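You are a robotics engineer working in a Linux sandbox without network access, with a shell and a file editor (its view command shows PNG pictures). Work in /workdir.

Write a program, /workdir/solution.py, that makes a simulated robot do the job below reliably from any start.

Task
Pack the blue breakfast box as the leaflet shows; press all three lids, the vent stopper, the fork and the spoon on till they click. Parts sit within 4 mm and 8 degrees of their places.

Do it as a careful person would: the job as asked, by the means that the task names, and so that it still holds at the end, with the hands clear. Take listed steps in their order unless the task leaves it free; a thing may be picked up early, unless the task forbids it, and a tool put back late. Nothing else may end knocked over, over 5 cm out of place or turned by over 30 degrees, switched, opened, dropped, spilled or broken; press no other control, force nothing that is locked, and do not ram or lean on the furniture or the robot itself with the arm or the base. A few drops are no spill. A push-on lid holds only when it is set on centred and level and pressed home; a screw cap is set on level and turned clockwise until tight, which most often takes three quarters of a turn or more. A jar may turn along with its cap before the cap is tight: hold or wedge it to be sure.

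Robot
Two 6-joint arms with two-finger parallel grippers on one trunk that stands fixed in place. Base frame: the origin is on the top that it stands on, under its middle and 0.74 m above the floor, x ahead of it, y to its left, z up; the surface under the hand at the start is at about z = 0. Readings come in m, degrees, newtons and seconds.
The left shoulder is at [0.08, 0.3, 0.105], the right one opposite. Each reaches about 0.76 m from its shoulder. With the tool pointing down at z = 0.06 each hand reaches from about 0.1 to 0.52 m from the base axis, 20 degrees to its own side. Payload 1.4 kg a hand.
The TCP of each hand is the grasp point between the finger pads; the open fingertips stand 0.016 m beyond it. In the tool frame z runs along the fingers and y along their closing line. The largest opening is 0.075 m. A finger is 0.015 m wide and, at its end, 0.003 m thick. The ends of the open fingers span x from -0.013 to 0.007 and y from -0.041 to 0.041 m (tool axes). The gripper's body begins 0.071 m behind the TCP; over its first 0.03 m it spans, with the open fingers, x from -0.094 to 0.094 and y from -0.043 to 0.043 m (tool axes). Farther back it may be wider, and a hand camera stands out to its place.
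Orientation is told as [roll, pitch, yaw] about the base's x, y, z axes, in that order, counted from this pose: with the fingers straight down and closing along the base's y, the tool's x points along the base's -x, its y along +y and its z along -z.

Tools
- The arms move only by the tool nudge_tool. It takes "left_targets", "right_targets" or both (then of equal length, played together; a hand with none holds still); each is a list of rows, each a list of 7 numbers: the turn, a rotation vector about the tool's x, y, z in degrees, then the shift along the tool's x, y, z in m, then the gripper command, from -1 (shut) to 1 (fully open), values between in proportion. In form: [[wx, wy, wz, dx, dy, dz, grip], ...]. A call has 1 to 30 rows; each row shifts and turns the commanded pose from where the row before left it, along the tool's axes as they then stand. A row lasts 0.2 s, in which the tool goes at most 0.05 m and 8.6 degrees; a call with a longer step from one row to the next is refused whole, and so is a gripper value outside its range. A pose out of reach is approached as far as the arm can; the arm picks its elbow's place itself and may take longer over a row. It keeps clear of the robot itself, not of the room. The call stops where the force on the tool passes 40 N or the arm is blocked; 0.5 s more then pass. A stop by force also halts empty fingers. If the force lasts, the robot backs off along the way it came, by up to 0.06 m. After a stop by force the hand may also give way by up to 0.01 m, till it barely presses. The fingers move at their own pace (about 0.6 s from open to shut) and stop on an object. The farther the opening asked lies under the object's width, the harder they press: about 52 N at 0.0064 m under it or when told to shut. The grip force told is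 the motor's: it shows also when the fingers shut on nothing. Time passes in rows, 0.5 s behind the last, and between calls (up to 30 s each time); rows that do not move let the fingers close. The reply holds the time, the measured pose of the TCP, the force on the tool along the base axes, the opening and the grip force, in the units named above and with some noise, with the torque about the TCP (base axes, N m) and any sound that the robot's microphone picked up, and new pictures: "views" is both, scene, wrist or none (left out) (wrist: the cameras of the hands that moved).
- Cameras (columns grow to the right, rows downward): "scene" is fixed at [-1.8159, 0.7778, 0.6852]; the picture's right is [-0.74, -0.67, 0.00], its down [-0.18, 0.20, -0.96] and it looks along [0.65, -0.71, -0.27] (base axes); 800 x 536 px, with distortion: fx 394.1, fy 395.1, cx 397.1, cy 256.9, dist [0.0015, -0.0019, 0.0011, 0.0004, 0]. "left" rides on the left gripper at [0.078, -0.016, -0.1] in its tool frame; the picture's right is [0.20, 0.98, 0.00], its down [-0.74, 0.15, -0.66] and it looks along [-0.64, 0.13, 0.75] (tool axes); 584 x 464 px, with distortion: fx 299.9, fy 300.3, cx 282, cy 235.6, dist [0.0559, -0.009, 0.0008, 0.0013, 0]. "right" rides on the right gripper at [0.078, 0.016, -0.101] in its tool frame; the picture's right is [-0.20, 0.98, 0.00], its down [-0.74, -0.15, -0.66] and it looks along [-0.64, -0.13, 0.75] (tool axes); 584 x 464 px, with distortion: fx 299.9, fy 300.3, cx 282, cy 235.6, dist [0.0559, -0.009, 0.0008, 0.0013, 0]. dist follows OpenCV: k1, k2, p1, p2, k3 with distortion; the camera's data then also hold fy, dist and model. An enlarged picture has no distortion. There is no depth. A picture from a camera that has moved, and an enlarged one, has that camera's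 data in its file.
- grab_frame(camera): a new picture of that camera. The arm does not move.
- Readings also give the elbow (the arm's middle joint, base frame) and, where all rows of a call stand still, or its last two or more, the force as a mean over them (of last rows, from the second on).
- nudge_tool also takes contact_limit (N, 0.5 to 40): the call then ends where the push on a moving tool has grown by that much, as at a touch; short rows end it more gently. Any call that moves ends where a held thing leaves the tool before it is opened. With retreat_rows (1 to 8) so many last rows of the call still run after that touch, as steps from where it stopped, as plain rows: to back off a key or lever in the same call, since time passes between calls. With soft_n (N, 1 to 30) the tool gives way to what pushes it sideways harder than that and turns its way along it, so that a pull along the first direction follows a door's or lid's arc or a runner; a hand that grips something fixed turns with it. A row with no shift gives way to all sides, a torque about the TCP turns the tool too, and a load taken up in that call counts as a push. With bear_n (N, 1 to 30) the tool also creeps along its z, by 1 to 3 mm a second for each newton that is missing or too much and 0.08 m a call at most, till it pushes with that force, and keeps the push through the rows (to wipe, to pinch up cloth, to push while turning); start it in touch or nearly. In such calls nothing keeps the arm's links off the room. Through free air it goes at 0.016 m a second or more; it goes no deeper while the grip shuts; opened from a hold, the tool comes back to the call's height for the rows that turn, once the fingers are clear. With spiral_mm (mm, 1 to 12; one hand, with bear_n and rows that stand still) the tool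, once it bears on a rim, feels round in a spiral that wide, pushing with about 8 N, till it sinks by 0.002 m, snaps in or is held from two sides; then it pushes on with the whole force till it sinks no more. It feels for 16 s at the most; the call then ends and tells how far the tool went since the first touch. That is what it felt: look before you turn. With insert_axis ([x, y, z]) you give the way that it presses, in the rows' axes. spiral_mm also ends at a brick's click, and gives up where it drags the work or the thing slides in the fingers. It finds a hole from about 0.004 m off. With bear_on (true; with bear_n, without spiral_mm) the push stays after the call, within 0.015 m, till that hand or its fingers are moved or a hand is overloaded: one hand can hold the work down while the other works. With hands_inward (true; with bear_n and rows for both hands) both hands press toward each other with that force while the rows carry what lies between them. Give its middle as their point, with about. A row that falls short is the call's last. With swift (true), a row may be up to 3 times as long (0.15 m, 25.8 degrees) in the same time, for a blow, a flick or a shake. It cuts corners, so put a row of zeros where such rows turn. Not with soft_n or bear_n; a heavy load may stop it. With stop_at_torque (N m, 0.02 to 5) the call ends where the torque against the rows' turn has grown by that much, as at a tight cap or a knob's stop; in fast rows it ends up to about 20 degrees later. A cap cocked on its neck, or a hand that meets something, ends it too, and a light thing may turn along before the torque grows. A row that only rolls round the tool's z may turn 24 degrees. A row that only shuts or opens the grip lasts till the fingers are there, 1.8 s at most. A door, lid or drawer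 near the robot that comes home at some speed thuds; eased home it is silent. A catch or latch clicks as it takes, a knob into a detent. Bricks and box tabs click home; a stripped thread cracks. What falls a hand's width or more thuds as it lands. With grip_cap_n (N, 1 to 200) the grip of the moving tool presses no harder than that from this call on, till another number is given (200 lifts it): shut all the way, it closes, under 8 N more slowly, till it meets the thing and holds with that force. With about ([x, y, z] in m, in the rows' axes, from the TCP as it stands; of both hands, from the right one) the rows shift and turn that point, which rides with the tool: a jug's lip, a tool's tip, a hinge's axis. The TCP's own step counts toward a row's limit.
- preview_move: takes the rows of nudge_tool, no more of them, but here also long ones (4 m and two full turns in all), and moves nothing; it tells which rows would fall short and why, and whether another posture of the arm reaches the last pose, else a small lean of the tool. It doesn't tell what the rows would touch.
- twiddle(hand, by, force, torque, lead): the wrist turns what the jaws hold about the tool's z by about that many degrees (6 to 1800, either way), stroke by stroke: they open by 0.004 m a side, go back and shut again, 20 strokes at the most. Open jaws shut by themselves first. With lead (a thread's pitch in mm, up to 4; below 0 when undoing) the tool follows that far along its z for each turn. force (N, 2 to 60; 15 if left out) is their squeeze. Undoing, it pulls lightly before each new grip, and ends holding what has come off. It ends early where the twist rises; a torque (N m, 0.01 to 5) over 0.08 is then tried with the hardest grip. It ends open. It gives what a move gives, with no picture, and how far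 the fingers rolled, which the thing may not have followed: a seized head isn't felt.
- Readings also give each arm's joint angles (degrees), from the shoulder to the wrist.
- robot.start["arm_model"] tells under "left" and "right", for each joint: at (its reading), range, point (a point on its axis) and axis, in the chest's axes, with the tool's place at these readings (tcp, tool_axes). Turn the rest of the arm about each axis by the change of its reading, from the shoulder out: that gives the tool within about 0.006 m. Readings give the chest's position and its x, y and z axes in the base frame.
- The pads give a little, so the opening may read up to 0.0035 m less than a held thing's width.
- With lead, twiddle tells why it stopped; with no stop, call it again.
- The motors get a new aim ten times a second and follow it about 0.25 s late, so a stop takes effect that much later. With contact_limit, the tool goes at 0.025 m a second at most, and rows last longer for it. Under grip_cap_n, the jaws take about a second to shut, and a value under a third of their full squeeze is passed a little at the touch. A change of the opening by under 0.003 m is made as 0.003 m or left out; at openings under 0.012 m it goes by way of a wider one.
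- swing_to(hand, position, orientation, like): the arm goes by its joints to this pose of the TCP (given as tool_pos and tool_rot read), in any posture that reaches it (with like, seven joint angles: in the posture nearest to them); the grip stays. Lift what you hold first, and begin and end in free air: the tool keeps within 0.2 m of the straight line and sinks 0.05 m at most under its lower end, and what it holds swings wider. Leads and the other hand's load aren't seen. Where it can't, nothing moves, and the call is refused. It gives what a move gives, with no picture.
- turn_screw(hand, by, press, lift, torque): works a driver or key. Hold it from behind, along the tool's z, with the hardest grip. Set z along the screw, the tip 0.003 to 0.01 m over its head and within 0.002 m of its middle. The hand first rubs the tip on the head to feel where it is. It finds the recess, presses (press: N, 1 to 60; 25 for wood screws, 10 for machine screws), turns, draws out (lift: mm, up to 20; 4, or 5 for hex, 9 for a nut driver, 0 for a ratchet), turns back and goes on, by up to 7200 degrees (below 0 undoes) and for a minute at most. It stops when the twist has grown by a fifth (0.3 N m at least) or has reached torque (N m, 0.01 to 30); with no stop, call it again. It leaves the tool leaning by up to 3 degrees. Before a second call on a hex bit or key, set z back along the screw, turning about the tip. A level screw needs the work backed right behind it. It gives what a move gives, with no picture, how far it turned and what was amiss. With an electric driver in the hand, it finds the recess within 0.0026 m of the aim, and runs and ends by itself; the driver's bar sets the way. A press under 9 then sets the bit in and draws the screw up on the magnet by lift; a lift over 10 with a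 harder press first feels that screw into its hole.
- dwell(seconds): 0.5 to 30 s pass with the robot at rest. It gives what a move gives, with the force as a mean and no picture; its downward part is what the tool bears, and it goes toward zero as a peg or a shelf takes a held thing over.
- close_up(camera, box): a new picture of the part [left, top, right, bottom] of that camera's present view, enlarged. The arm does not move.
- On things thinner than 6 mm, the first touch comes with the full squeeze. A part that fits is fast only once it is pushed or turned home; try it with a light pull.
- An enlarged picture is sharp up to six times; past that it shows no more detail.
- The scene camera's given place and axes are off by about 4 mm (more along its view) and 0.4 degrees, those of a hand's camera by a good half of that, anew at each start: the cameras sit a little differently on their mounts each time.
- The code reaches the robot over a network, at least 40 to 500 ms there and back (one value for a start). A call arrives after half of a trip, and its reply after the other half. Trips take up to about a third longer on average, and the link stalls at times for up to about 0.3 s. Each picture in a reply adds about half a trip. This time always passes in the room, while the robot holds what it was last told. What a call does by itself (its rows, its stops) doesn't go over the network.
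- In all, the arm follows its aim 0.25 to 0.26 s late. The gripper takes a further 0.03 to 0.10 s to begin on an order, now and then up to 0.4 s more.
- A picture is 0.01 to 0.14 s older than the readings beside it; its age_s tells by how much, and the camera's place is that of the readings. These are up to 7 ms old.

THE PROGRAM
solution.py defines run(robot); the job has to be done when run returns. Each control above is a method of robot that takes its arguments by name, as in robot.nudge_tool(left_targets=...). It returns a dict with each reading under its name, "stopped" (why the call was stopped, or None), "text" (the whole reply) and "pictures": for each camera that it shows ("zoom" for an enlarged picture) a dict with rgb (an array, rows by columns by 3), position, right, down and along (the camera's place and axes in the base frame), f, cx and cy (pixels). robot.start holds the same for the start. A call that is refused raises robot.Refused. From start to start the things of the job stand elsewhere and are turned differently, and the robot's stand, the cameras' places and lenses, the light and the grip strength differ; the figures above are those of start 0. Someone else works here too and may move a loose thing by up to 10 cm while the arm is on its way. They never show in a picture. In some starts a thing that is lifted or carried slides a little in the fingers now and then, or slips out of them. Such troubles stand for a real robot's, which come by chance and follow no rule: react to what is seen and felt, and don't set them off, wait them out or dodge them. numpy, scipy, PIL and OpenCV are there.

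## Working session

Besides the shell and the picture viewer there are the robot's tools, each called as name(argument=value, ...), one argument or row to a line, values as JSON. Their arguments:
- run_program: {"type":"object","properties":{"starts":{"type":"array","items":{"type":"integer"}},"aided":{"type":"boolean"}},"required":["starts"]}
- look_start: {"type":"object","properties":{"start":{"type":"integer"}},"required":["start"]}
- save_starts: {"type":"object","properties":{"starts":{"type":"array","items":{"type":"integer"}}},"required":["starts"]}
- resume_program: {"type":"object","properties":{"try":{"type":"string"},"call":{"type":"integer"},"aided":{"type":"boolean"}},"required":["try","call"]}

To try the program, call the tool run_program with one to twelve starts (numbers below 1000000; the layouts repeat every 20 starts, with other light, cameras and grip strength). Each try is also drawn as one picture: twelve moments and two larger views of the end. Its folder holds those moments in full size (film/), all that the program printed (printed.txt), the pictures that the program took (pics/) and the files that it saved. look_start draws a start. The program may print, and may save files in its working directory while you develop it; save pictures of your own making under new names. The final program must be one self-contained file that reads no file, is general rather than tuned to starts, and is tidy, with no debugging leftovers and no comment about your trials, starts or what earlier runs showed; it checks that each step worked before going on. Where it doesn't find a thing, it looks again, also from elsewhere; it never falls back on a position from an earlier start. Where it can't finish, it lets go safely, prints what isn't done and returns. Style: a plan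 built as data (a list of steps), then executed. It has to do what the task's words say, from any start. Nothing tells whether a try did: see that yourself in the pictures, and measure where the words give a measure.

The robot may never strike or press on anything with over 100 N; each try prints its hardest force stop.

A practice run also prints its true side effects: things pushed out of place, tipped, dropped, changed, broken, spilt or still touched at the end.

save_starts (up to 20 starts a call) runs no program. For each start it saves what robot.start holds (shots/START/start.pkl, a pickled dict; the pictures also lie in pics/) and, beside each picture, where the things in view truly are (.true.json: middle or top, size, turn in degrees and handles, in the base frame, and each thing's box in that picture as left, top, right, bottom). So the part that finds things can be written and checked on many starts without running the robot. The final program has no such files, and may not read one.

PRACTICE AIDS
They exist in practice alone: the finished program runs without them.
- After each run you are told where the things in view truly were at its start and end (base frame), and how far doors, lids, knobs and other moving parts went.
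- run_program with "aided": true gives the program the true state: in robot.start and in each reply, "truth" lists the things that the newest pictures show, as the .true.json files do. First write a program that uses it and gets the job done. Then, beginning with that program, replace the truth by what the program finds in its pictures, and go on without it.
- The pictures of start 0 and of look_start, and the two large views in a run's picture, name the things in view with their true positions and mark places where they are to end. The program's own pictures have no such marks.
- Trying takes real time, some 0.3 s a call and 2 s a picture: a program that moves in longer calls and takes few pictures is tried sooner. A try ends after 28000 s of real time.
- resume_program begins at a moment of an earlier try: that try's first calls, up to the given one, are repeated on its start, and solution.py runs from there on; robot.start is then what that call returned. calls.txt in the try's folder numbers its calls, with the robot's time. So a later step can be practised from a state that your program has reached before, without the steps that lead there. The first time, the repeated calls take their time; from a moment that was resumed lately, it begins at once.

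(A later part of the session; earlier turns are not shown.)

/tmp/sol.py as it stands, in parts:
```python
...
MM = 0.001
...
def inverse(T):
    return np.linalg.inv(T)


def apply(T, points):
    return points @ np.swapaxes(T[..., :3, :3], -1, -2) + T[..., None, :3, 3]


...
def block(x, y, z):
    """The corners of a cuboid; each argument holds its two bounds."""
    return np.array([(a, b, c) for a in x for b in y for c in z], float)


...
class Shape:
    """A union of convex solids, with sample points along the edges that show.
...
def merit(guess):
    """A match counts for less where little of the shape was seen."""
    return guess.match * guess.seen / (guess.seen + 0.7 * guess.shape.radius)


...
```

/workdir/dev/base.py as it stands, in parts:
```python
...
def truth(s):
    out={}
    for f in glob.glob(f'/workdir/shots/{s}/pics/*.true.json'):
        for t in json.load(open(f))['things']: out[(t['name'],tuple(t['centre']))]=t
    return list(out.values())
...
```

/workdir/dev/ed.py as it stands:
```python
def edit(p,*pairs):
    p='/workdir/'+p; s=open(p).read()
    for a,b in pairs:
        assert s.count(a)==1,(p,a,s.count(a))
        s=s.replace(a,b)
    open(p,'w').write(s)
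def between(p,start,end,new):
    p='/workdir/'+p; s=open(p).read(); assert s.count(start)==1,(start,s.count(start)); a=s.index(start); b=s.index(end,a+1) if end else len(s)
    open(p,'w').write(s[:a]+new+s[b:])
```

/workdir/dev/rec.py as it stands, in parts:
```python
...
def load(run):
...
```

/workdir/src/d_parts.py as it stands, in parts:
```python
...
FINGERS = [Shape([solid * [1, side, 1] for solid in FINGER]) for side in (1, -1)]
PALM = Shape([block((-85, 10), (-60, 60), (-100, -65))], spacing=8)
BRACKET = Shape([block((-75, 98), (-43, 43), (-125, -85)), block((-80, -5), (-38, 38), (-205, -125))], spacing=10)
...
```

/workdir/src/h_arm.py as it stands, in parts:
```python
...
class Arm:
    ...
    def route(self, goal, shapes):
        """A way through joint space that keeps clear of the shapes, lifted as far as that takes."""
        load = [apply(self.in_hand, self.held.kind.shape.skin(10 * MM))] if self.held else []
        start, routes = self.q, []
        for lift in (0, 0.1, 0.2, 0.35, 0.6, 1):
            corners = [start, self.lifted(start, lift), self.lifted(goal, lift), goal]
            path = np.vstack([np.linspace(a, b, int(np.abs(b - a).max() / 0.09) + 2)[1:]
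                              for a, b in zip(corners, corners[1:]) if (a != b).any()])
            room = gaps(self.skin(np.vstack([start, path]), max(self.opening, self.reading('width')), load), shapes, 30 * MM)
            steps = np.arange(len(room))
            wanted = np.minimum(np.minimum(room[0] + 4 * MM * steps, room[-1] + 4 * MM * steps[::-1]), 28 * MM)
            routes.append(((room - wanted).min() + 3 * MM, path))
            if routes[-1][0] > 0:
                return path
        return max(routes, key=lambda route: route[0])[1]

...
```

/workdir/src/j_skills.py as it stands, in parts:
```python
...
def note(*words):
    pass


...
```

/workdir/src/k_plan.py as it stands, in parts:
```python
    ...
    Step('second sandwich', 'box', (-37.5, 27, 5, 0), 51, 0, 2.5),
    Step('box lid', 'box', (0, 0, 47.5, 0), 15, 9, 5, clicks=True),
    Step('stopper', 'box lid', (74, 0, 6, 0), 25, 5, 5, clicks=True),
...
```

```bash
cd /workdir; cat src/j_skills.py
```

```text
# -------------------------------------------------------------------- skills

SURVEY = np.radians([(8, 16, 83, 79, -33, 97), (7, -33, 125, 79, -36, 90), (-30, -24, 127, 75, -36, 87),
                     (-86, -48, 129, 73, -40, 91), (-25, -45, 127, 69, 36, -98), (-14, 6, 80, 79, 39, -93),
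                     (22, -6, 87, 80, 36, -85), (108, -47, 128, 66, 36, -100)])
PARK = np.radians([65, -3, 85, 84, 0, 0])
TIPS = shift(z=16 * MM)
FIRM = np.r_[np.array([0.5, 3, 0.5]) * DEG, np.array([2, 0.7, 1.5]) * MM]
SLID = np.r_[np.array([0.7, 10, 0.7]) * DEG, np.array([6, 0.7, 6]) * MM]


def note(*words):
    pass


def corners(shape, T):
    return apply(T, block(*zip(shape.low, shape.high)))


def stray(shape, T, seat):
    """How far a part at T is off its seat: the most that any of its corners is aside, and its height."""
    turned = inverse(seat) @ T
    off = corners(shape, turned) - corners(shape, np.eye(4)) if shape.radius > 0.035 else turned[None, :3, 3]
    return norm(off[:, :2]).max(), off[:, 2].mean()


class Packer:

    def __init__(self, robot):
        self.arms = [Arm(robot, hand) for hand in MIRROR]
        self.world = World(THINGS)

    def other(self, arm):
        return self.arms[arm is self.arms[0]]

    def obstacles(self, arm):
        return self.world.shapes(arm.held) + self.other(arm).shapes()

    def travel(self, arm, q, alone=True):
        """Moves an arm to a posture, as a rule after parking the other one."""
        if arm.margin(q) < -10 * DEG:
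            raise Setback('a pose is out of reach')
        if alone:
            self.park(self.other(arm))
        if np.abs(q - arm.q).max() > 1 * DEG:
            stopped = arm.follow(arm.route(q, self.obstacles(arm)))
            if stopped:
                arm.rise(HOVER / 2)
                raise Setback(stopped)
        if alone and norm(arm.tool[:3, 3] - arm.model.tool(q)[:3, 3]) > 25 * MM:
            raise Setback('the arm fell short')

    def park(self, arm):
        if np.abs(PARK * MIRROR[arm.hand] - arm.q).max() > 5 * DEG:
            self.travel(arm, PARK * MIRROR[arm.hand], alone=False)

    def survey(self):
        sets = []
        for arm in self.arms:
            sets.append([])
            for q in SURVEY * MIRROR[arm.hand]:
                arm.follow(np.linspace(arm.q, q, int(np.abs(q - arm.q).max() / 0.1) + 2)[1:])
                sets[-1].append(arm.look())
        calibrate(sets)
        self.world.fixtures = [(POLE, self.arms[0].model.foot)] + [
            (FOOT, arm.model.foot @ shift(*arm.model.chain.base[:2])) for arm in self.arms]
        self.world.survey(sum(sets, []))

    def vantages(self, arm, point, slant, distance, avoid=(), demerit=lambda eye: 0):
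        """Up to three postures from which the arm's camera sees the point at about this slant and distance, best first."""
        q, cameras = arm.stances
        away = cameras[:, :3, 3] - point
        local = -np.einsum('nji,nj->ni', cameras[:, :3, :3], away)
        aside = norm((local[:, :2] / local[:, 2:].clip(1e-3) - [0, -0.42]) / [0.3, 0.17])
        cost = (aside ** 4 + ((np.arccos(unit(away)[:, 2]) - slant) / (12 * DEG)) ** 2
                + (3 * np.log(norm(away) / distance)) ** 2 + 0.5 * np.abs(q - arm.q).max(1))
        other = self.other(arm).shapes() + list(avoid)
        cost += 12 * ramp(cdist(cameras[:, :3, 3], [apply(T, shape.middle)[0] for shape, T in other]).min(1), 0.28, 0.15)
        best = np.argsort(cost)[:200 if avoid else 60]
        room = np.minimum(gaps(arm.skin(q[best], OPEN), self.world.shapes(), 0.05) + 0.03,
                          gaps(arm.skin(q[best], OPEN), other, 0.08, table=False))
        found = []
        for _, i in sorted((cost[i] + 40 * (0.08 - gap) + demerit(cameras[i, :3, 3]), i) for i, gap in zip(best, room) if gap > 0.05):
            if len(found) < 3 and all(norm(away[i] - away[j]) > 0.1 for j in found):
                found.append(i)
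        return list(q[found])

    def guess(self, thing, slack=3.0):
        tilted = lean_of(thing.pose) > 2 * DEG and not thing.parent
        return Guess(thing.kind.shape, self.world.tint(thing), thing.pose, doubt(4 if tilted else 0.3, slack, slack, 1))

    def accept(self, thing, guess):
        """Takes a measured pose over if the fit was good."""
        note('sight', thing.name, twist(shift(*-thing.middle) @ guess.pose @ inverse(thing.pose) @ shift(*thing.middle)), guess)
        good = merit(guess) > 0.3 and (guess.match > 0.55 or guess.shape.radius < 0.1)
        if good and thing.kind.shape.radius > 0.1:
            self.world.move(thing, guess.pose)
        elif good:
            thing.pose = guess.pose
        return good

    def sight(self, thing, views, slacks=(3, 10)):
        """Measures a thing near where it should be, farther out if it fits badly there; tells whether it is there."""
        guesses = []
        for slack in slacks:
            if not guesses or guesses[-1].match < 0.92:
                guesses.append(self.guess(thing, slack))
                fit(views, guesses[-1:], self.world.screens(thing), min(slack + 2, thing.kind.reach) * MM)
        return self.accept(thing, max(guesses, key=lambda guess: merit(guess) + 0.03 * (guess is guesses[0])))

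    def find(self, thing):
        """Looks for a thing that is not where it was, from more and more places."""
        note('find', thing.name)
        views, point = [], np.r_[thing.middle[:2], 0.02]
        for arm in sorted(self.arms, key=lambda arm: norm(arm.model.chain.base - point)):
            if not arm.held:
                arm.opening = OPEN
                for q in self.vantages(arm, point, 20 * DEG, 0.3) + list(SURVEY * MIRROR[arm.hand]):
                    self.travel(arm, q)
                    views.append(arm.look())
                    if len(views) > 1 and self.world.search([thing], views):
                        note('found', thing.pose[:3, 3] * 1000, lean_of(thing.pose) / DEG)
                        thing.lost = False
                        return
        raise Setback(f'the {thing.name} is not to be seen')

    def pick(self, carry, thing):
        """Closes in on a part, sighting it on the way, and grips it."""
        arm, box = carry.arm, self.world['box']
        marks = [thing.parent.base] if thing.parent else [thing]
        if not thing.parent and self.world.over_box(thing) and not self.world['box lid'].parent:
            marks.insert(0, box)
        arm.opening = OPEN
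        top = max(apply(t.pose, t.kind.shape.corners)[:, 2].max() for t in [thing] + marks)
        clear = top - (thing.pose @ carry.hold @ TIPS)[2, 3] + 10 * MM
        self.travel(arm, arm.model.joints(shift(z=max(HOVER, clear + 15 * MM)) @ thing.pose @ carry.hold))
        for low in (False, True):
            view = arm.look()
            for mark in marks:
                if not self.sight(mark, [view]):
                    arm.rise(HOVER * low)
                    mark.lost = True
                    raise Setback(f'the {mark.name} is not where it was')
            arm.opening = arm.roomiest(thing.pose @ carry.hold, carry.width, self.world.shapes(thing))
            if not low:
                arm.plumb(shift(z=clear) @ thing.pose @ carry.hold, 8 * MM)
        left = arm.lower(thing.pose @ carry.hold, clear - 6 * MM)
        note('down', left * 1000, twist(inverse(thing.pose @ carry.hold) @ arm.tool))
        if left > 4 * MM:
            arm.rise(HOVER)
            raise Setback(f'the fingers did not get round the {thing.name}')
        for _ in range(2):
            arm.grip(thing.kind.shut * MM, grip_cap_n=thing.kind.squeeze)
        if not arm.grips(thing.kind, carry.width):
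            arm.grip(max(arm.reading('width') + 5 * MM, carry.width + 2 * PLAY))
            arm.rise(HOVER)
            thing.lost = True
            raise Setback(f'the {thing.name} is not in the hand')
        arm.held, arm.in_hand, arm.gripped, thing.parent = thing, inverse(carry.hold), carry.width, None
        arm.in_hand[[0, 2], 3] = (inverse(arm.tool) @ thing.pose)[[0, 2], 3]

    def let_go(self, arm, rise):
        thing, arm.held = arm.held, None
        thing.pose = arm.tool @ arm.in_hand
        arm.grip(arm.roomiest(arm.tool, arm.gripped, self.world.shapes(thing)))
        arm.rise(rise)

    def post_watcher(self, arm, T):
        """Puts the other hand's camera where it sees the held part from a new side, with the tool at T."""
        watcher, shape = self.other(arm), arm.held.kind.shape
        points = apply(T @ arm.in_hand, shape.points[::1 + len(shape.points) // 60])
        middle, hand = points.mean(0), hand_shapes(T, arm.gripped) + [(BRACKET, T)]
        own = unit((T @ arm.model.mount)[:3, 3] - middle)

        def demerit(eye):
            hidden = np.any([part.hides(apply(inverse(at), eye)[0], apply(inverse(at), points), 0) for part, at in hand], axis=0)
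            return 8 * hidden.mean() + 4 * (unit(eye - middle) @ own).clip(0) ** 4

        for q in self.vantages(watcher, middle, (40 if shape is BOX_LID else 55) * DEG, 0.38, arm.shapes(arm.model.joints(T)), demerit)[:1]:
            watcher.opening = OPEN
            self.travel(watcher, q, alone=False)
            return watcher

    def watch(self, watcher, mark, *others):
        """The watcher's view, set right by a mark whose pose is known; None if the mark does not show."""
        holder = self.other(watcher)
        view = watcher.look(np.vstack([corners(t.kind.shape, t.pose) for t in (mark, *others)]))
        view.load = [(shape, T) for shape, T in holder.shapes() if shape is not holder.held.kind.shape]
        guess, before = self.guess(mark, 0.1), view.camera
        guess.doubt /= 5
        fit([view], [guess], self.world.screens(mark), 15 * MM, [view])
        note('watcher', mark.name, twist(shift(*-mark.middle) @ view.camera @ inverse(before) @ shift(*mark.middle)), guess)
        return view if guess.match > 0.55 and merit(guess) > 0.4 else None

    def peek(self, arm, base, watcher):
        """Draws the held part away for a moment; gives the pose of what it hid, as seen from the watcher."""
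        q = arm.q
        self.travel(arm, arm.lifted(q, 0.7), alone=False)
        view = watcher and self.watch(watcher, base)
        base.lost = not view
        if base.lost:
            raise Setback(f'the {base.name} is not where it was')
        self.travel(arm, q, alone=False)
        return inverse(view.camera) @ base.pose

    def measure_held(self, arm, views, others, free):
        """Fits the held part, along with other guesses; a part that is not free is taken to be in the hand as it was."""
        thing, tool = arm.held, views[0].tool
        screens = [(shape, T) for shape, T in self.world.screens(thing) if all(shape is not g.shape for g in others)]
        held = Guess(thing.kind.shape, self.world.tint(thing), tool @ arm.in_hand, FIRM if free else FIRM / 5, tool)
        fit(views, others + [held], screens, (5 if free else 3) * MM, views[1:])
        note('held', thing.name, twist(inverse(tool) @ held.pose @ inverse(arm.in_hand)), held)
        if free and held.match < 0.85:
            slides = [Guess(held.shape, held.colour, tool @ shift(z=z * MM) @ spin(1, angle * DEG) @ arm.in_hand, SLID, tool)
                      for z, angle in product((3, 10), (-10, 0, 10))]
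            for slid in slides:
                fit(views, [slid], screens + [(g.shape, g.pose) for g in others], 6 * MM)
            held = max([held] + slides, key=lambda guess: merit(guess) + 0.08 * (guess is held))
            note('slid?', twist(inverse(tool) @ held.pose @ inverse(arm.in_hand)), held)
        if merit(held) > 0.35:
            thing.pose, arm.in_hand = held.pose, inverse(tool) @ held.pose

    def line_up(self, arm, parent, watcher, hidden, free):
        """Measures the held part and what it goes to, with both cameras; tells whether that is still there.

        hidden is the pose from peek, if the part hides what it goes to.
        """
        thing, base, views = arm.held, parent.base, [arm.look()]
        if hidden is None:
            self.sight(base, views)
            views += filter(None, [watcher and self.watch(watcher, base, thing)])
            fixed = self.guess(base)
            self.measure_held(arm, views, [fixed], free)
            base.lost = not self.accept(base, fixed)
        else:
            self.measure_held(arm, views, [], free)
            views += filter(None, [self.watch(watcher, thing)])
            if len(views) > 1:
                self.measure_held(arm, views, [], False)
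                self.world.move(base, views[1].camera @ hidden)
        if free and parent is not base and not base.lost:
            self.sight(parent, views, [1])
            note('onto', ('truth', parent, parent.pose, self.world['box']))
        note('at', ('truth', thing, thing.pose, self.world['box']))
        return not base.lost

    def put(self, carry, step):
        """Brings the held part over its seat, lowers it, presses it home if it clicks, and lets go."""
        arm, thing, parent = carry.arm, carry.arm.held, self.world[step.into]
        clear, meet = step.clear * MM, step.meet * MM

        def above(height=0):
            return shift(z=height) @ parent.pose @ carry.seat @ inverse(arm.in_hand)

        def look(free):
            if not self.line_up(arm, parent, watcher, hidden, free):
                arm.rise(clear + 30 * MM - arm.height_over(above()))
                raise Setback(f'the {parent.base.name} is not where it was')

        self.travel(arm, arm.model.joints(above(clear + 15 * MM)))
        watcher = self.post_watcher(arm, above(meet))
        arm.snapped = False
        for _ in range(4):
            hidden = self.peek(arm, parent, watcher) if thing.kind.shape is BOX_LID else None
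            look(True)
            arm.lower(above(meet + 9 * MM), clear - meet - 6 * MM)
            look(meet > 0)
            arm.lower(above(), meet + 6 * MM, meet + 3 * MM)
            look(False)
            aside, high = stray(thing.kind.shape, thing.pose, parent.pose @ carry.seat)
            note('down', aside * 1000, high * 1000, arm.height_over(above()) * 1000)
            if step.clicks and not arm.snapped and aside < 2.5 * MM and high < meet + 2.5 * MM:
                arm.press()
                note('pressed', arm.snapped, twist(inverse(above()) @ arm.tool))
            if arm.snapped if step.clicks else aside < 4 * MM and high < 3.5 * MM:
                self.let_go(arm, clear + 10 * MM)
                thing.parent, thing.seat = parent, step.pose if parent is parent.base else parent.seat @ step.pose
                return
            arm.rise(clear + 15 * MM - high)
        raise Setback(f'the {thing.name} does not go in')

    def set_down(self, carry):
        arm, thing = carry.arm, carry.arm.held
        self.travel(arm, arm.model.joints(shift(z=HOVER * 0.75) @ carry.seat @ inverse(arm.in_hand)))
        arm.lower(carry.seat @ inverse(arm.in_hand), 5 * MM)
        self.let_go(arm, HOVER)
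        thing.pose = carry.seat

    def inspect(self, thing):
        """Looks down on a part that was put in; gives the seat nearest to it."""
        base = thing.base
        arm = min(self.arms, key=lambda arm: norm(arm.tool[:3, 3] - thing.middle))
        self.park(self.other(arm))
        arm.opening = OPEN
        for q in self.vantages(arm, thing.middle, 5 * DEG, 0.23):
            self.travel(arm, q)
            views = [arm.look()]
            if not self.sight(base, views):
                continue
            if base is thing:
                return thing.pose
            seat = min(alike(thing.kind, base.pose @ thing.seat), key=lambda T: norm(rotvec(inverse(T) @ thing.pose)))
            thing.pose = shift(*(thing.pose - seat)[:2, 3]) @ seat
            if self.sight(thing, views):
                note('seated', twist(inverse(seat) @ thing.pose), ('truth', thing, thing.pose, self.world['box']))
                return seat
        thing.lost, thing.parent = True, None
        raise Setback(f'the {thing.name} is not in its place')

    def adjust(self, thing, seat, tried):
        """Takes a part that is a little off its seat and shifts it there."""
        carry = choose_carry(self.world, self.arms, thing, seat[None], HOVER, tried)
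        if not np.isfinite(carry.cost):
            raise Setback(f'there is no room to take the {thing.name}')
        arm, parent = carry.arm, thing.parent
        offset = inverse(thing.pose) @ seat
        offset = shift(*offset[:2, 3]) @ spin(2, yaw_of(offset) * bool(thing.kind.period))
        self.pick(carry, thing)
        goal = thing.pose @ offset @ inverse(arm.in_hand)
        arm.rise(4 * MM)
        arm.lower(goal, 2.5 * MM)
        self.let_go(arm, HOVER)
        thing.parent = parent

    def do(self, step):
        """Carries out a step, trying again after setbacks; tells whether its part is in place."""
        thing, parent = self.world[step.part], self.world[step.into]
        tried, carry = [], None
        for _ in range(12):
            try:
                for lost in self.world.things.values():
                    if lost.lost:
                        self.find(lost)
                if thing.parent:
                    seat = self.inspect(thing)
                    off = twist(inverse(seat) @ thing.pose)
                    if norm(off[3:5]) < step.play * MM and abs(off[2]) * bool(thing.kind.period) < 4 * DEG:
                        return True
                    if step.play < 3:
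                        self.adjust(thing, seat, tried)
                        continue
                if not any(arm.held for arm in self.arms):
                    goals = alike(thing.kind, parent.pose @ step.pose)
                    carry = choose_carry(self.world, self.arms, thing, goals, (step.clear + 15) * MM, tried)
                    note('carry', step.part, carry.arm.hand, carry.cost, carry.relay, np.arccos(-(thing.pose @ carry.hold)[2, 2]) / DEG)
                    if not np.isfinite(carry.cost):
                        return False
                    if not carry.relay:
                        carry.seat = inverse(parent.pose) @ carry.seat
                    self.pick(carry, thing)
                    carry.arm.rise(HOVER)
                if carry.relay:
                    self.set_down(carry)
                else:
                    self.put(carry, step)
            except Setback as setback:
                note('setback', setback)
                tried += [carry] * (carry is not None and not thing.lost and not carry.arm.held)
        return False
```

```bash
cd /workdir; cat dev/wrap.py dev/build.py dev/rp.py dev/ov.py dev/base.py; cat solution.py; cat lg; ls runs
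```

```text
"""Runs the built program with a log."""
import os; os.environ['OMP_NUM_THREADS']=os.environ['OPENBLAS_NUM_THREADS']='1'
import sys,time,traceback,pickle,numpy as np,cv2
cv2.setNumThreads(1)
import build,rec
np.set_printoptions(precision=1,suppress=True,linewidth=200)
NAMES={'box':'breakfast box','first sandwich':'sandwich','second sandwich':'sandwich','red pot':'red dip pot','green pot':'green dip pot','stopper':'vent stopper'}
def consts(S):
    out={n:v for n,v in vars(S).items() if isinstance(v,S.Shape)}; out.update({'K'+n:k for n,k in S.KINDS.items()}); return out
def dump(S,packer,robot,name):
    ids={id(v):n for n,v in consts(S).items()}; ids[id(robot)]='robot'
    class P(pickle.Pickler):
        def persistent_id(s,o):
            if isinstance(o,S.View): return 'none'
            if isinstance(o,dict) and 'pictures' in o: return 'reply'
            return ids.get(id(o))
    P(open(name,'wb')).dump(packer)
def undump(S,robot,name):
    c=consts(S); c.update(robot=robot,none=None,reply=robot.start)
    class U(pickle.Unpickler):
        def persistent_load(s,n): return c[n]
    return U(open(name,'rb')).load()
def hook(S,robot,f,states=True):
    U=np.r_[[S.DEG]*3,[S.MM]*3]
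    def fmt(w):
        if isinstance(w,S.Guess): return 'm%.2f s%.0f'%(w.match,w.seen*1000)
        if isinstance(w,np.ndarray) and w.shape==(6,): return '['+' '.join('%.1f'%x for x in w/U)+']'
        if isinstance(w,float): return '%.3g'%w
        if isinstance(w,tuple) and w and w[0]=='truth': return versus(*w[1:])
        return str(w)
    def true(thing,T):
        c=[t for t in robot.truth or [] if t['name'].endswith(NAMES.get(thing.name,thing.name))]
        return min(c,key=lambda t:S.norm(np.array(t['centre'])-T[:3,3])) if c else None
    def versus(thing,T,box):
        M=T@S.shift(*thing.kind.shape.middle); e=S.inverse(box.pose)@M; per=thing.kind.period
        out='est(%.1f %.1f %.1f %.1f)'%(*e[:3,3]*1000,S.wrap(S.yaw_of(e),per/1.999)/S.DEG if per else 0)
        a,b=true(thing,M),true(box,box.pose)
        if a and b:
            y=b['yaw']*S.DEG; y+=np.pi*(abs(S.wrap(y-S.yaw_of(box.pose)))>2)
            p=S.apply(S.inverse(S.shift(*b['centre'])@S.shift(z=-0.028)@S.spin(2,y)),np.array(a['centre']))[0]*1000
            out+=' true(%.1f %.1f %.1f %.0f t%.0f)'%(*p,S.wrap(a['yaw']-b['yaw'],90) if per else 0,a['tilt'])
        return out
    def note(*w): print('#%d/%d'%(robot.n,robot.npic),*map(fmt,w),file=f,flush=True)
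    S.note=note; send=S.Arm.send
    def logged(arm,rows,**o):
        r=send(arm,rows,**o); R=arm.reply; extra={k:v for k,v in R.items() if k not in('text','pictures','stopped','t','truth','stops so far') and not k.startswith(('left_','right_','chest','stopped in')) and 'joints allow' not in k and 'head pan' not in k}
        print('   .%d %s n%d'%(robot.n,arm.hand[0],len(rows)),' '.join('%s=%s'%(k[:4],v) for k,v in o.items() if k not in('touching','insert_axis')),np.array(arm.reading('tool_pos'))*1000,'F',np.array(arm.reading('ft_force')).round(),'w%.1f g%.0f'%(arm.reading('width')*1000,arm.reading('gripper_force')),(r or '').replace('stopped in ','').replace('the force on the tool ','')[:70],str(extra or '')[:300],file=f,flush=True)
        return r
    S.Arm.send=logged
    do=S.Packer.do
    def saved(packer,step):
        note('STEP',step.part)
        if states: dump(S,(packer,S.PLAN.index(step)),robot,'state_%d.pkl'%robot.n)
        return do(packer,step)
    S.Packer.do=saved
def run(robot):
    S=build.load(); open('source.py','w').write(build.source()); robot=rec.Rec(robot); f=open('log.txt','w'); hook(S,robot,f)
    try:
        if robot.start['t']>1:
            packer,i=undump(S,robot,open('/workdir/dev/resume.txt').read().strip())
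            S.PLAN[:]=S.PLAN[i:]; packer.survey=lambda:None
            S.Packer.__new__=staticmethod(lambda *a:packer); S.Packer.__init__=lambda *a:None; S.Packer.survey=lambda s:None; del packer.survey
        S.run(robot)
    except Exception: traceback.print_exc(file=f); f.flush(); print(traceback.format_exc()[-300:])
import glob
def source(): return ''.join(open(f).read() for f in sorted(glob.glob('/workdir/src/*.py')))
def load():
    import types,sys
    m=types.ModuleType('sol'); sys.modules['sol']=m; open('/tmp/sol.py','w').write(source()); exec(compile(source(),'/tmp/sol.py','exec'),m.__dict__); return m
"""Replays a run from one of its saved states."""
from base import *
import wrap as W_
def replay(run,state,stop,out=sys.stdout):
    run='/workdir/runs/'+run; robot=rec.Replay(run,stop); robot.n=state; robot.npic=sum(1 for c in robot.calls[:state] if isinstance(c[2],dict) and c[2].get('pictures'))
    robot.start=next(c[2] for c in robot.calls[:state][::-1] if c[0]=='nudge_tool')
    W_.hook(S,robot,out,False); packer,i=W_.undump(S,robot,f'{run}/state_{state}.pkl')
    robot.arms=packer.arms
    return robot,packer,i
def go(packer,i):
    try:
        for step in PLAN[i:]: packer.do(step)
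    except rec.End as e: print('end',e)
"""ov.py run state size pic... : overlays (cropped) the result of the last fit that used each picture"""
from rp import *
run,state,size=sys.argv[1],int(sys.argv[2]),int(sys.argv[3]); pics=[int(a) for a in sys.argv[4:]]
robot,packer,i=replay(run,state,None,open('/tmp/ov.log','w'))
fit0=S.fit; last={}; look0=S.Arm.look
def look(a,*x):
    v=look0(a,*x); v.n=robot.npic; return v
S.Arm.look=look
def fit_(views,guesses,screens=(),reach=0.01,loose=(),hand=True):
    fit0(views,guesses,screens,reach,loose,hand); g=guesses[-1]
    for v in views:
        if v.n in pics and not (g.doubt[1]>9*DEG) and (v.n not in last or g.shape.radius<=last[v.n][0]):
            crop=apply(g.pose@shift(*g.shape.middle),(g.shape.corners-g.shape.middle)*1.5)
            last[v.n]=(g.shape.radius,draw(v,[(x.shape,x.pose) for x in guesses],size,crop,v.hand()+list(screens)),g.match)
    if robot.npic>max(pics)+1: raise rec.End('')
S.fit=fit_
go(packer,i)
print({n:round(x[2],2) for n,x in last.items()}); save(grid([x[1] for x in last.values()],1500//size))
import os; os.environ['OMP_NUM_THREADS']=os.environ['OPENBLAS_NUM_THREADS']='1'
import sys,pickle,time,glob,json
import numpy as np,cv2
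cv2.setNumThreads(1)
import build,rec; S=build.load()
from sol import *
np.set_printoptions(precision=2,suppress=True,linewidth=200)
SURV=(0,1,2,3,4,5,6,8,9,10,13,15); HANDS=('left','right'); U6=np.r_[[DEG]*3,[MM]*3]
def hcat(ims):
    H=max(i.shape[0] for i in ims); return np.hstack([np.pad(i,((0,H-i.shape[0]),(0,4),(0,0))) for i in ims])
def vcat(ims):
    W=max(i.shape[1] for i in ims); return np.vstack([np.pad(i,((0,4),(0,W-i.shape[1]),(0,0))) for i in ims])
def grid(ims,n): return vcat([hcat(ims[i:i+n]) for i in range(0,len(ims),n)])
def save(im,n='a'): cv2.imwrite(f'/workdir/v/{n}.png',im[:,:,::-1])
def survey(s,redo=False):
    run=f'/workdir/runs/008_start{s}'; st,calls=rec.load(run); M={h:Model(st,h) for h in HANDS}
    V=[View(M[k['camera']],M[k['camera']].chain.solve(read_pose(p[2],k['camera'])),0.075,rec.withrgb(r)['pictures']['zoom']) for p,(n,k,r) in zip(calls,calls[1:]) if n=='close_up']
    if redo or not os.path.exists(run+'/cal.pkl'):
        t=time.time(); cnt=calibrate([V[:8],V[8:]]); print(s,cnt,'%.1fs'%(time.time()-t))
        pickle.dump(([(m.errors,m.wood) for m in M.values()],[v.camera for v in V]),open(run+'/cal.pkl','wb'))
    E,C=pickle.load(open(run+'/cal.pkl','rb'))
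    for m,(e,w) in zip(M.values(),E): m.set(e); m.wood=w
    for v,c in zip(V,C): v.place(c)
    return M,V
def truth(s):
    out={}
    for f in glob.glob(f'/workdir/shots/{s}/pics/*.true.json'):
        for t in json.load(open(f))['things']: out[(t['name'],tuple(t['centre']))]=t
    return list(out.values())
def draw(view,items,k=1,crop=None,screens=()):
    im=view.rgb; x0=y0=0
    if crop is not None:
        p=view.pixels(crop); x0,y0=np.clip(p.min(0)-8,0,view.size-10).astype(int); x1,y1=np.clip(p.max(0)+8,10,view.size).astype(int); im=im[y0:max(y1,y0+9),x0:max(x1,x0+9)]
        if k>20: k=k/max(im.shape[:2])
    im=cv2.resize(im,None,fx=k,fy=k,interpolation=cv2.INTER_CUBIC)
    for sh,T in items:
        i,o,outer=sh.edges(apply(inverse(T),view.eye)[0]); P=apply(T,sh.points[i]); ok=view.shows(P,list(screens))
        for p,u in zip((view.pixels(P[ok])-[x0,y0]+0.5)*k-0.5,outer[ok]): cv2.circle(im,(int(p[0]*8),int(p[1]*8)),7,(0,255,255) if u else (255,0,255),-1,cv2.LINE_AA,3)
    return im
import sys; sys.path.insert(0,'/workdir/dev')
from wrap import run
#!/bin/bash
# lg run from to [width] : log lines whose call number lies in the range
awk -v a=${2:-0} -v b=${3:-99999} '{s=$1; gsub(/[#.]/,"",s); split(s,n,"/"); if (s !~ /^[0-9]/ || (n[1]+0>=a && n[1]+0<=b)) print}' /workdir/runs/$1/log.txt | sed -E 's/  +/ /g; s/\[ /[/g; s/-0\.0/0/g; s/\.0\b//g; s/([0-9])\. /\1 /g; s/([0-9])\.\]/\1]/g' | cut -c1-${4:-200}
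002_start1
003_start7
004_start7
005_start12
005_start7
006_start7
007_start7
008_start0
008_start1
008_start10
008_start13
008_start15
008_start2
008_start3
008_start4
008_start5
008_start6
008_start8
008_start9
009_start13
009_start2
010_start13
010_start2
011_start0
011_start2
011_start8
012_start0
012_start8
013_start0
013_start8
014_start0
014_start8
015_start0
```

```bash
cd /workdir; ./py - <<'EOF'
from ed import *
edit('/workdir/src/d_parts.py',("PALM = Shape([block((-85, 10), (-60, 60), (-100, -65))], spacing=8)","PALM = Shape([block((-92, 10), (-60, 60), (-100, -65))], spacing=8)"))
edit('/workdir/src/j_skills.py',("apply(inverse(at), points), 0) for part, at in hand]","apply(inverse(at), points), 3 * MM * (part is PALM)) for part, at in hand]"),
 ("merit(guess) + 0.08 * (guess is held))","merit(guess) + 0.1 * (guess is held))"))
edit('/workdir/src/k_plan.py',("(0, 0, 47.5, 0)","(0, 0, 48.3, 0)"))
edit('/workdir/src/h_arm.py',("np.linspace(a, b, int(np.abs(b - a).max() / 0.09) + 2)[1:]","np.linspace(a, b, int(np.abs(b - a).max() / pace) + 2)[1:]"),
 ("start, routes = self.q, []","start, pace, routes = self.q, 0.05 if self.held else 0.09, []"))
EOF
cat dev/rec.py; ./py - <<'EOF'
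from base import *
for t in truth(0): print(t)
EOF
```

```text
"""Records the robot's replies so that a try can be replayed offline."""
import pickle,glob,cv2,numpy as np
def strip(r):
    r=dict(r); r['pictures']={c:{k:v for k,v in p.items() if k!='rgb'} for c,p in r.get('pictures',{}).items()}; return r
class Rec:
    def __init__(s,robot):
        s._r=robot; s.Refused=robot.Refused; s.start=robot.start; s.f=open('calls.pkl','wb'); pickle.dump(strip(robot.start),s.f); s.n=0; s.npic=0; s.truth=None
    def __getattr__(s,name):
        def call(**k):
            s.n+=1
            try: r=getattr(s._r,name)(**k)
            except s.Refused as e:
                pickle.dump((name,k,str(e)),s.f); s.f.flush(); raise
            if r.get('pictures'): s.npic+=1; s.truth=r.get('truth')
            pickle.dump((name,k,strip(r)),s.f); s.f.flush(); return r
        return call
def load(run):
    out=[]
    with open(run+'/calls.pkl','rb') as f:
        try:
            while True: out.append(pickle.load(f))
        except (EOFError,pickle.UnpicklingError): pass
    files=sorted(glob.glob(run+'/pics/*_zoom.png'),key=lambda f:int(f.split('/')[-1].split('_')[0])); i=int('zoom' in out[0]['pictures'])
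    for name,k,r in out[1:]:
        if isinstance(r,dict) and 'zoom' in r['pictures']:
            r['pictures']['zoom']['file']=files[i] if i<len(files) else None; i+=1
    return out[0],out[1:]
def withrgb(r):
    r=dict(r); r['pictures']={c:dict(p,rgb=cv2.imread(p['file'])[:,:,::-1].copy()) for c,p in r['pictures'].items()}; return r
class End(BaseException): pass
class Replay:
    class Refused(Exception): pass
    def __init__(s,run,stop=None):
        s.start,s.calls=load(run); s.n=0; s.npic=0; s.stop=stop; s.truth=None; s.arms=[]
    def __getattr__(s,name):
        def call(**k):
            if s.n>=len(s.calls) or (s.stop and s.n>=s.stop): raise End()
            if name=='nudge_tool' and s.calls[s.n][0]!=name: return withrgb(dict(next(c[2] for c in s.calls[:s.n][::-1] if c[0]==name),stopped=None))
            while name=='close_up' and s.calls[s.n][0]=='nudge_tool':
                for a in s.arms: a.reply=s.calls[s.n][2]
                s.n+=1
            if name=='nudge_tool':
                for a in s.arms: a.reply=s.calls[s.n][2]
            nm,kk,r=s.calls[s.n]; s.n+=1
            if nm!=name: raise End(f'call {s.n}: {name} but recorded {nm}')
            if isinstance(r,str): raise s.Refused(r)
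            if r.get('pictures'): s.npic+=1; s.truth=r.get('truth')
            return withrgb(r)
        return call
{'name': 'blue breakfast box', 'centre': [0.306, -0.043, 0.028], 'size': [0.192, 0.124, 0.056], 'yaw': -97.0, 'tilt': 0, 'foot_top_z': [0.0, 0.056]}
{'name': 'long divider', 'centre': [0.404, 0.128, 0.033], 'size': [0.007, 0.116, 0.046], 'yaw': -90.0, 'tilt': 0, 'foot_top_z': [0.01, 0.056], 'box': [-24, 6, 40, 182]}
{'name': 'short divider', 'centre': [0.259, 0.13, 0.033], 'size': [0.07, 0.003, 0.046], 'yaw': 0.0, 'tilt': 0, 'foot_top_z': [0.01, 0.056]}
{'name': 'green dip pot', 'centre': [0.135, 0.151, 0.018], 'size': [0.042, 0.042, 0.036], 'yaw': -166.0, 'tilt': 0, 'foot_top_z': [0.0, 0.036]}
{'name': 'red dip pot', 'centre': [0.234, 0.295, 0.028], 'size': [0.042, 0.042, 0.036], 'yaw': -90.0, 'tilt': 0, 'foot_top_z': [0.01, 0.046]}
{'name': 'toasted sandwich', 'centre': [0.501, 0.359, 0.024], 'size': [0.098, 0.044, 0.031], 'yaw': -55.0, 'tilt': 12, 'foot_top_z': [0.0, 0.049], 'box': [264, 202, 361, 276]}
{'name': 'toasted sandwich', 'centre': [0.173, 0.007, 0.016], 'size': [0.098, 0.044, 0.031], 'yaw': -111.0, 'tilt': 0, 'foot_top_z': [0.0, 0.031]}
{'name': 'red pot lid', 'centre': [0.291, 0.379, 0.015], 'size': [0.048, 0.048, 0.01], 'yaw': -117.0, 'tilt': 0, 'foot_top_z': [0.01, 0.021]}
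{'name': 'box lid', 'centre': [0.461, -0.399, 0.026], 'size': [0.199, 0.131, 0.031], 'yaw': -171.0, 'tilt': 0, 'foot_top_z': [0.01, 0.041]}
{'name': 'orange fork', 'centre': [0.234, -0.309, 0.023], 'size': [0.137, 0.024, 0.009], 'yaw': -90.0, 'tilt': 0, 'foot_top_z': [0.018, 0.027]}
{'name': 'orange spoon', 'centre': [0.294, -0.308, 0.023], 'size': [0.137, 0.031, 0.009], 'yaw': -90.0, 'tilt': 0, 'foot_top_z': [0.018, 0.027]}
{'name': 'black packing board', 'centre': [0.344, -0.355, 0.009], 'size': [0.3, 0.3, 0.018], 'yaw': -90.0, 'tilt': 0, 'foot_top_z': [0.0, 0.018]}
{'name': 'grey packing board', 'centre': [0.344, 0.235, 0.013], 'size': [0.3, 0.3, 0.026], 'yaw': -90.0, 'tilt': 0, 'foot_top_z': [0.0, 0.026], 'box': [-24, -7, 453, 221]}
{'name': 'white salad board', 'centre': [0.316, -0.36, -0.158], 'size': [0.27, 0.18, 0.01], 'yaw': -90.0, 'tilt': 0, 'foot_top_z': [-0.163, -0.153]}
{'name': 'beech toast board', 'centre': [0.316, 0.22, -0.137], 'size': [0.22, 0.18, 0.052], 'yaw': -90.0, 'tilt': 0, 'foot_top_z': [-0.163, -0.111]}
{'name': 'leaflet', 'centre': [0.609, -0.066, 0.133], 'size': [0.42, 0.193, 0.265], 'yaw': -91.0, 'tilt': 0, 'foot_top_z': [0.0, 0.265], 'box': [-25, 192, 93, 480]}Traceback (most recent call last):
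  File "<stdin>", line 2, in <module>
  File "/workdir/dev/ed.py", line 2, in edit
    p='/workdir/'+p; s=open(p).read()
                       ~~~~^^^
FileNotFoundError: [Errno 2] No such file or directory: '/workdir//workdir/src/d_parts.py'
```

```bash
cd /workdir; ./py - <<'EOF'
from ed import *
edit('src/d_parts.py',("PALM = Shape([block((-85, 10), (-60, 60), (-100, -65))], spacing=8)","PALM = Shape([block((-92, 10), (-60, 60), (-100, -65))], spacing=8)"))
edit('src/j_skills.py',("apply(inverse(at), points), 0) for part, at in hand]","apply(inverse(at), points), 3 * MM * (part is PALM)) for part, at in hand]"),
 ("merit(guess) + 0.08 * (guess is held))","merit(guess) + 0.1 * (guess is held))"),
 ("""                if not any(arm.held for arm in self.arms):""","""                if not any(arm.held for arm in self.arms):"""))
edit('src/k_plan.py',("(0, 0, 47.5, 0)","(0, 0, 48.3, 0)"))
edit('src/h_arm.py',("np.linspace(a, b, int(np.abs(b - a).max() / 0.09) + 2)[1:]","np.linspace(a, b, int(np.abs(b - a).max() / pace) + 2)[1:]"),
 ("start, routes = self.q, []","start, pace, routes = self.q, 0.05 if self.held else 0.09, []"))
edit('src/j_skills.py',("""                note('setback', setback)
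""","""                note('setback', setback)
                if 'not to be seen' in str(setback):
                    return False
"""))
EOF
./py -c "import build; build.load()"
```

```text
(no output)
```

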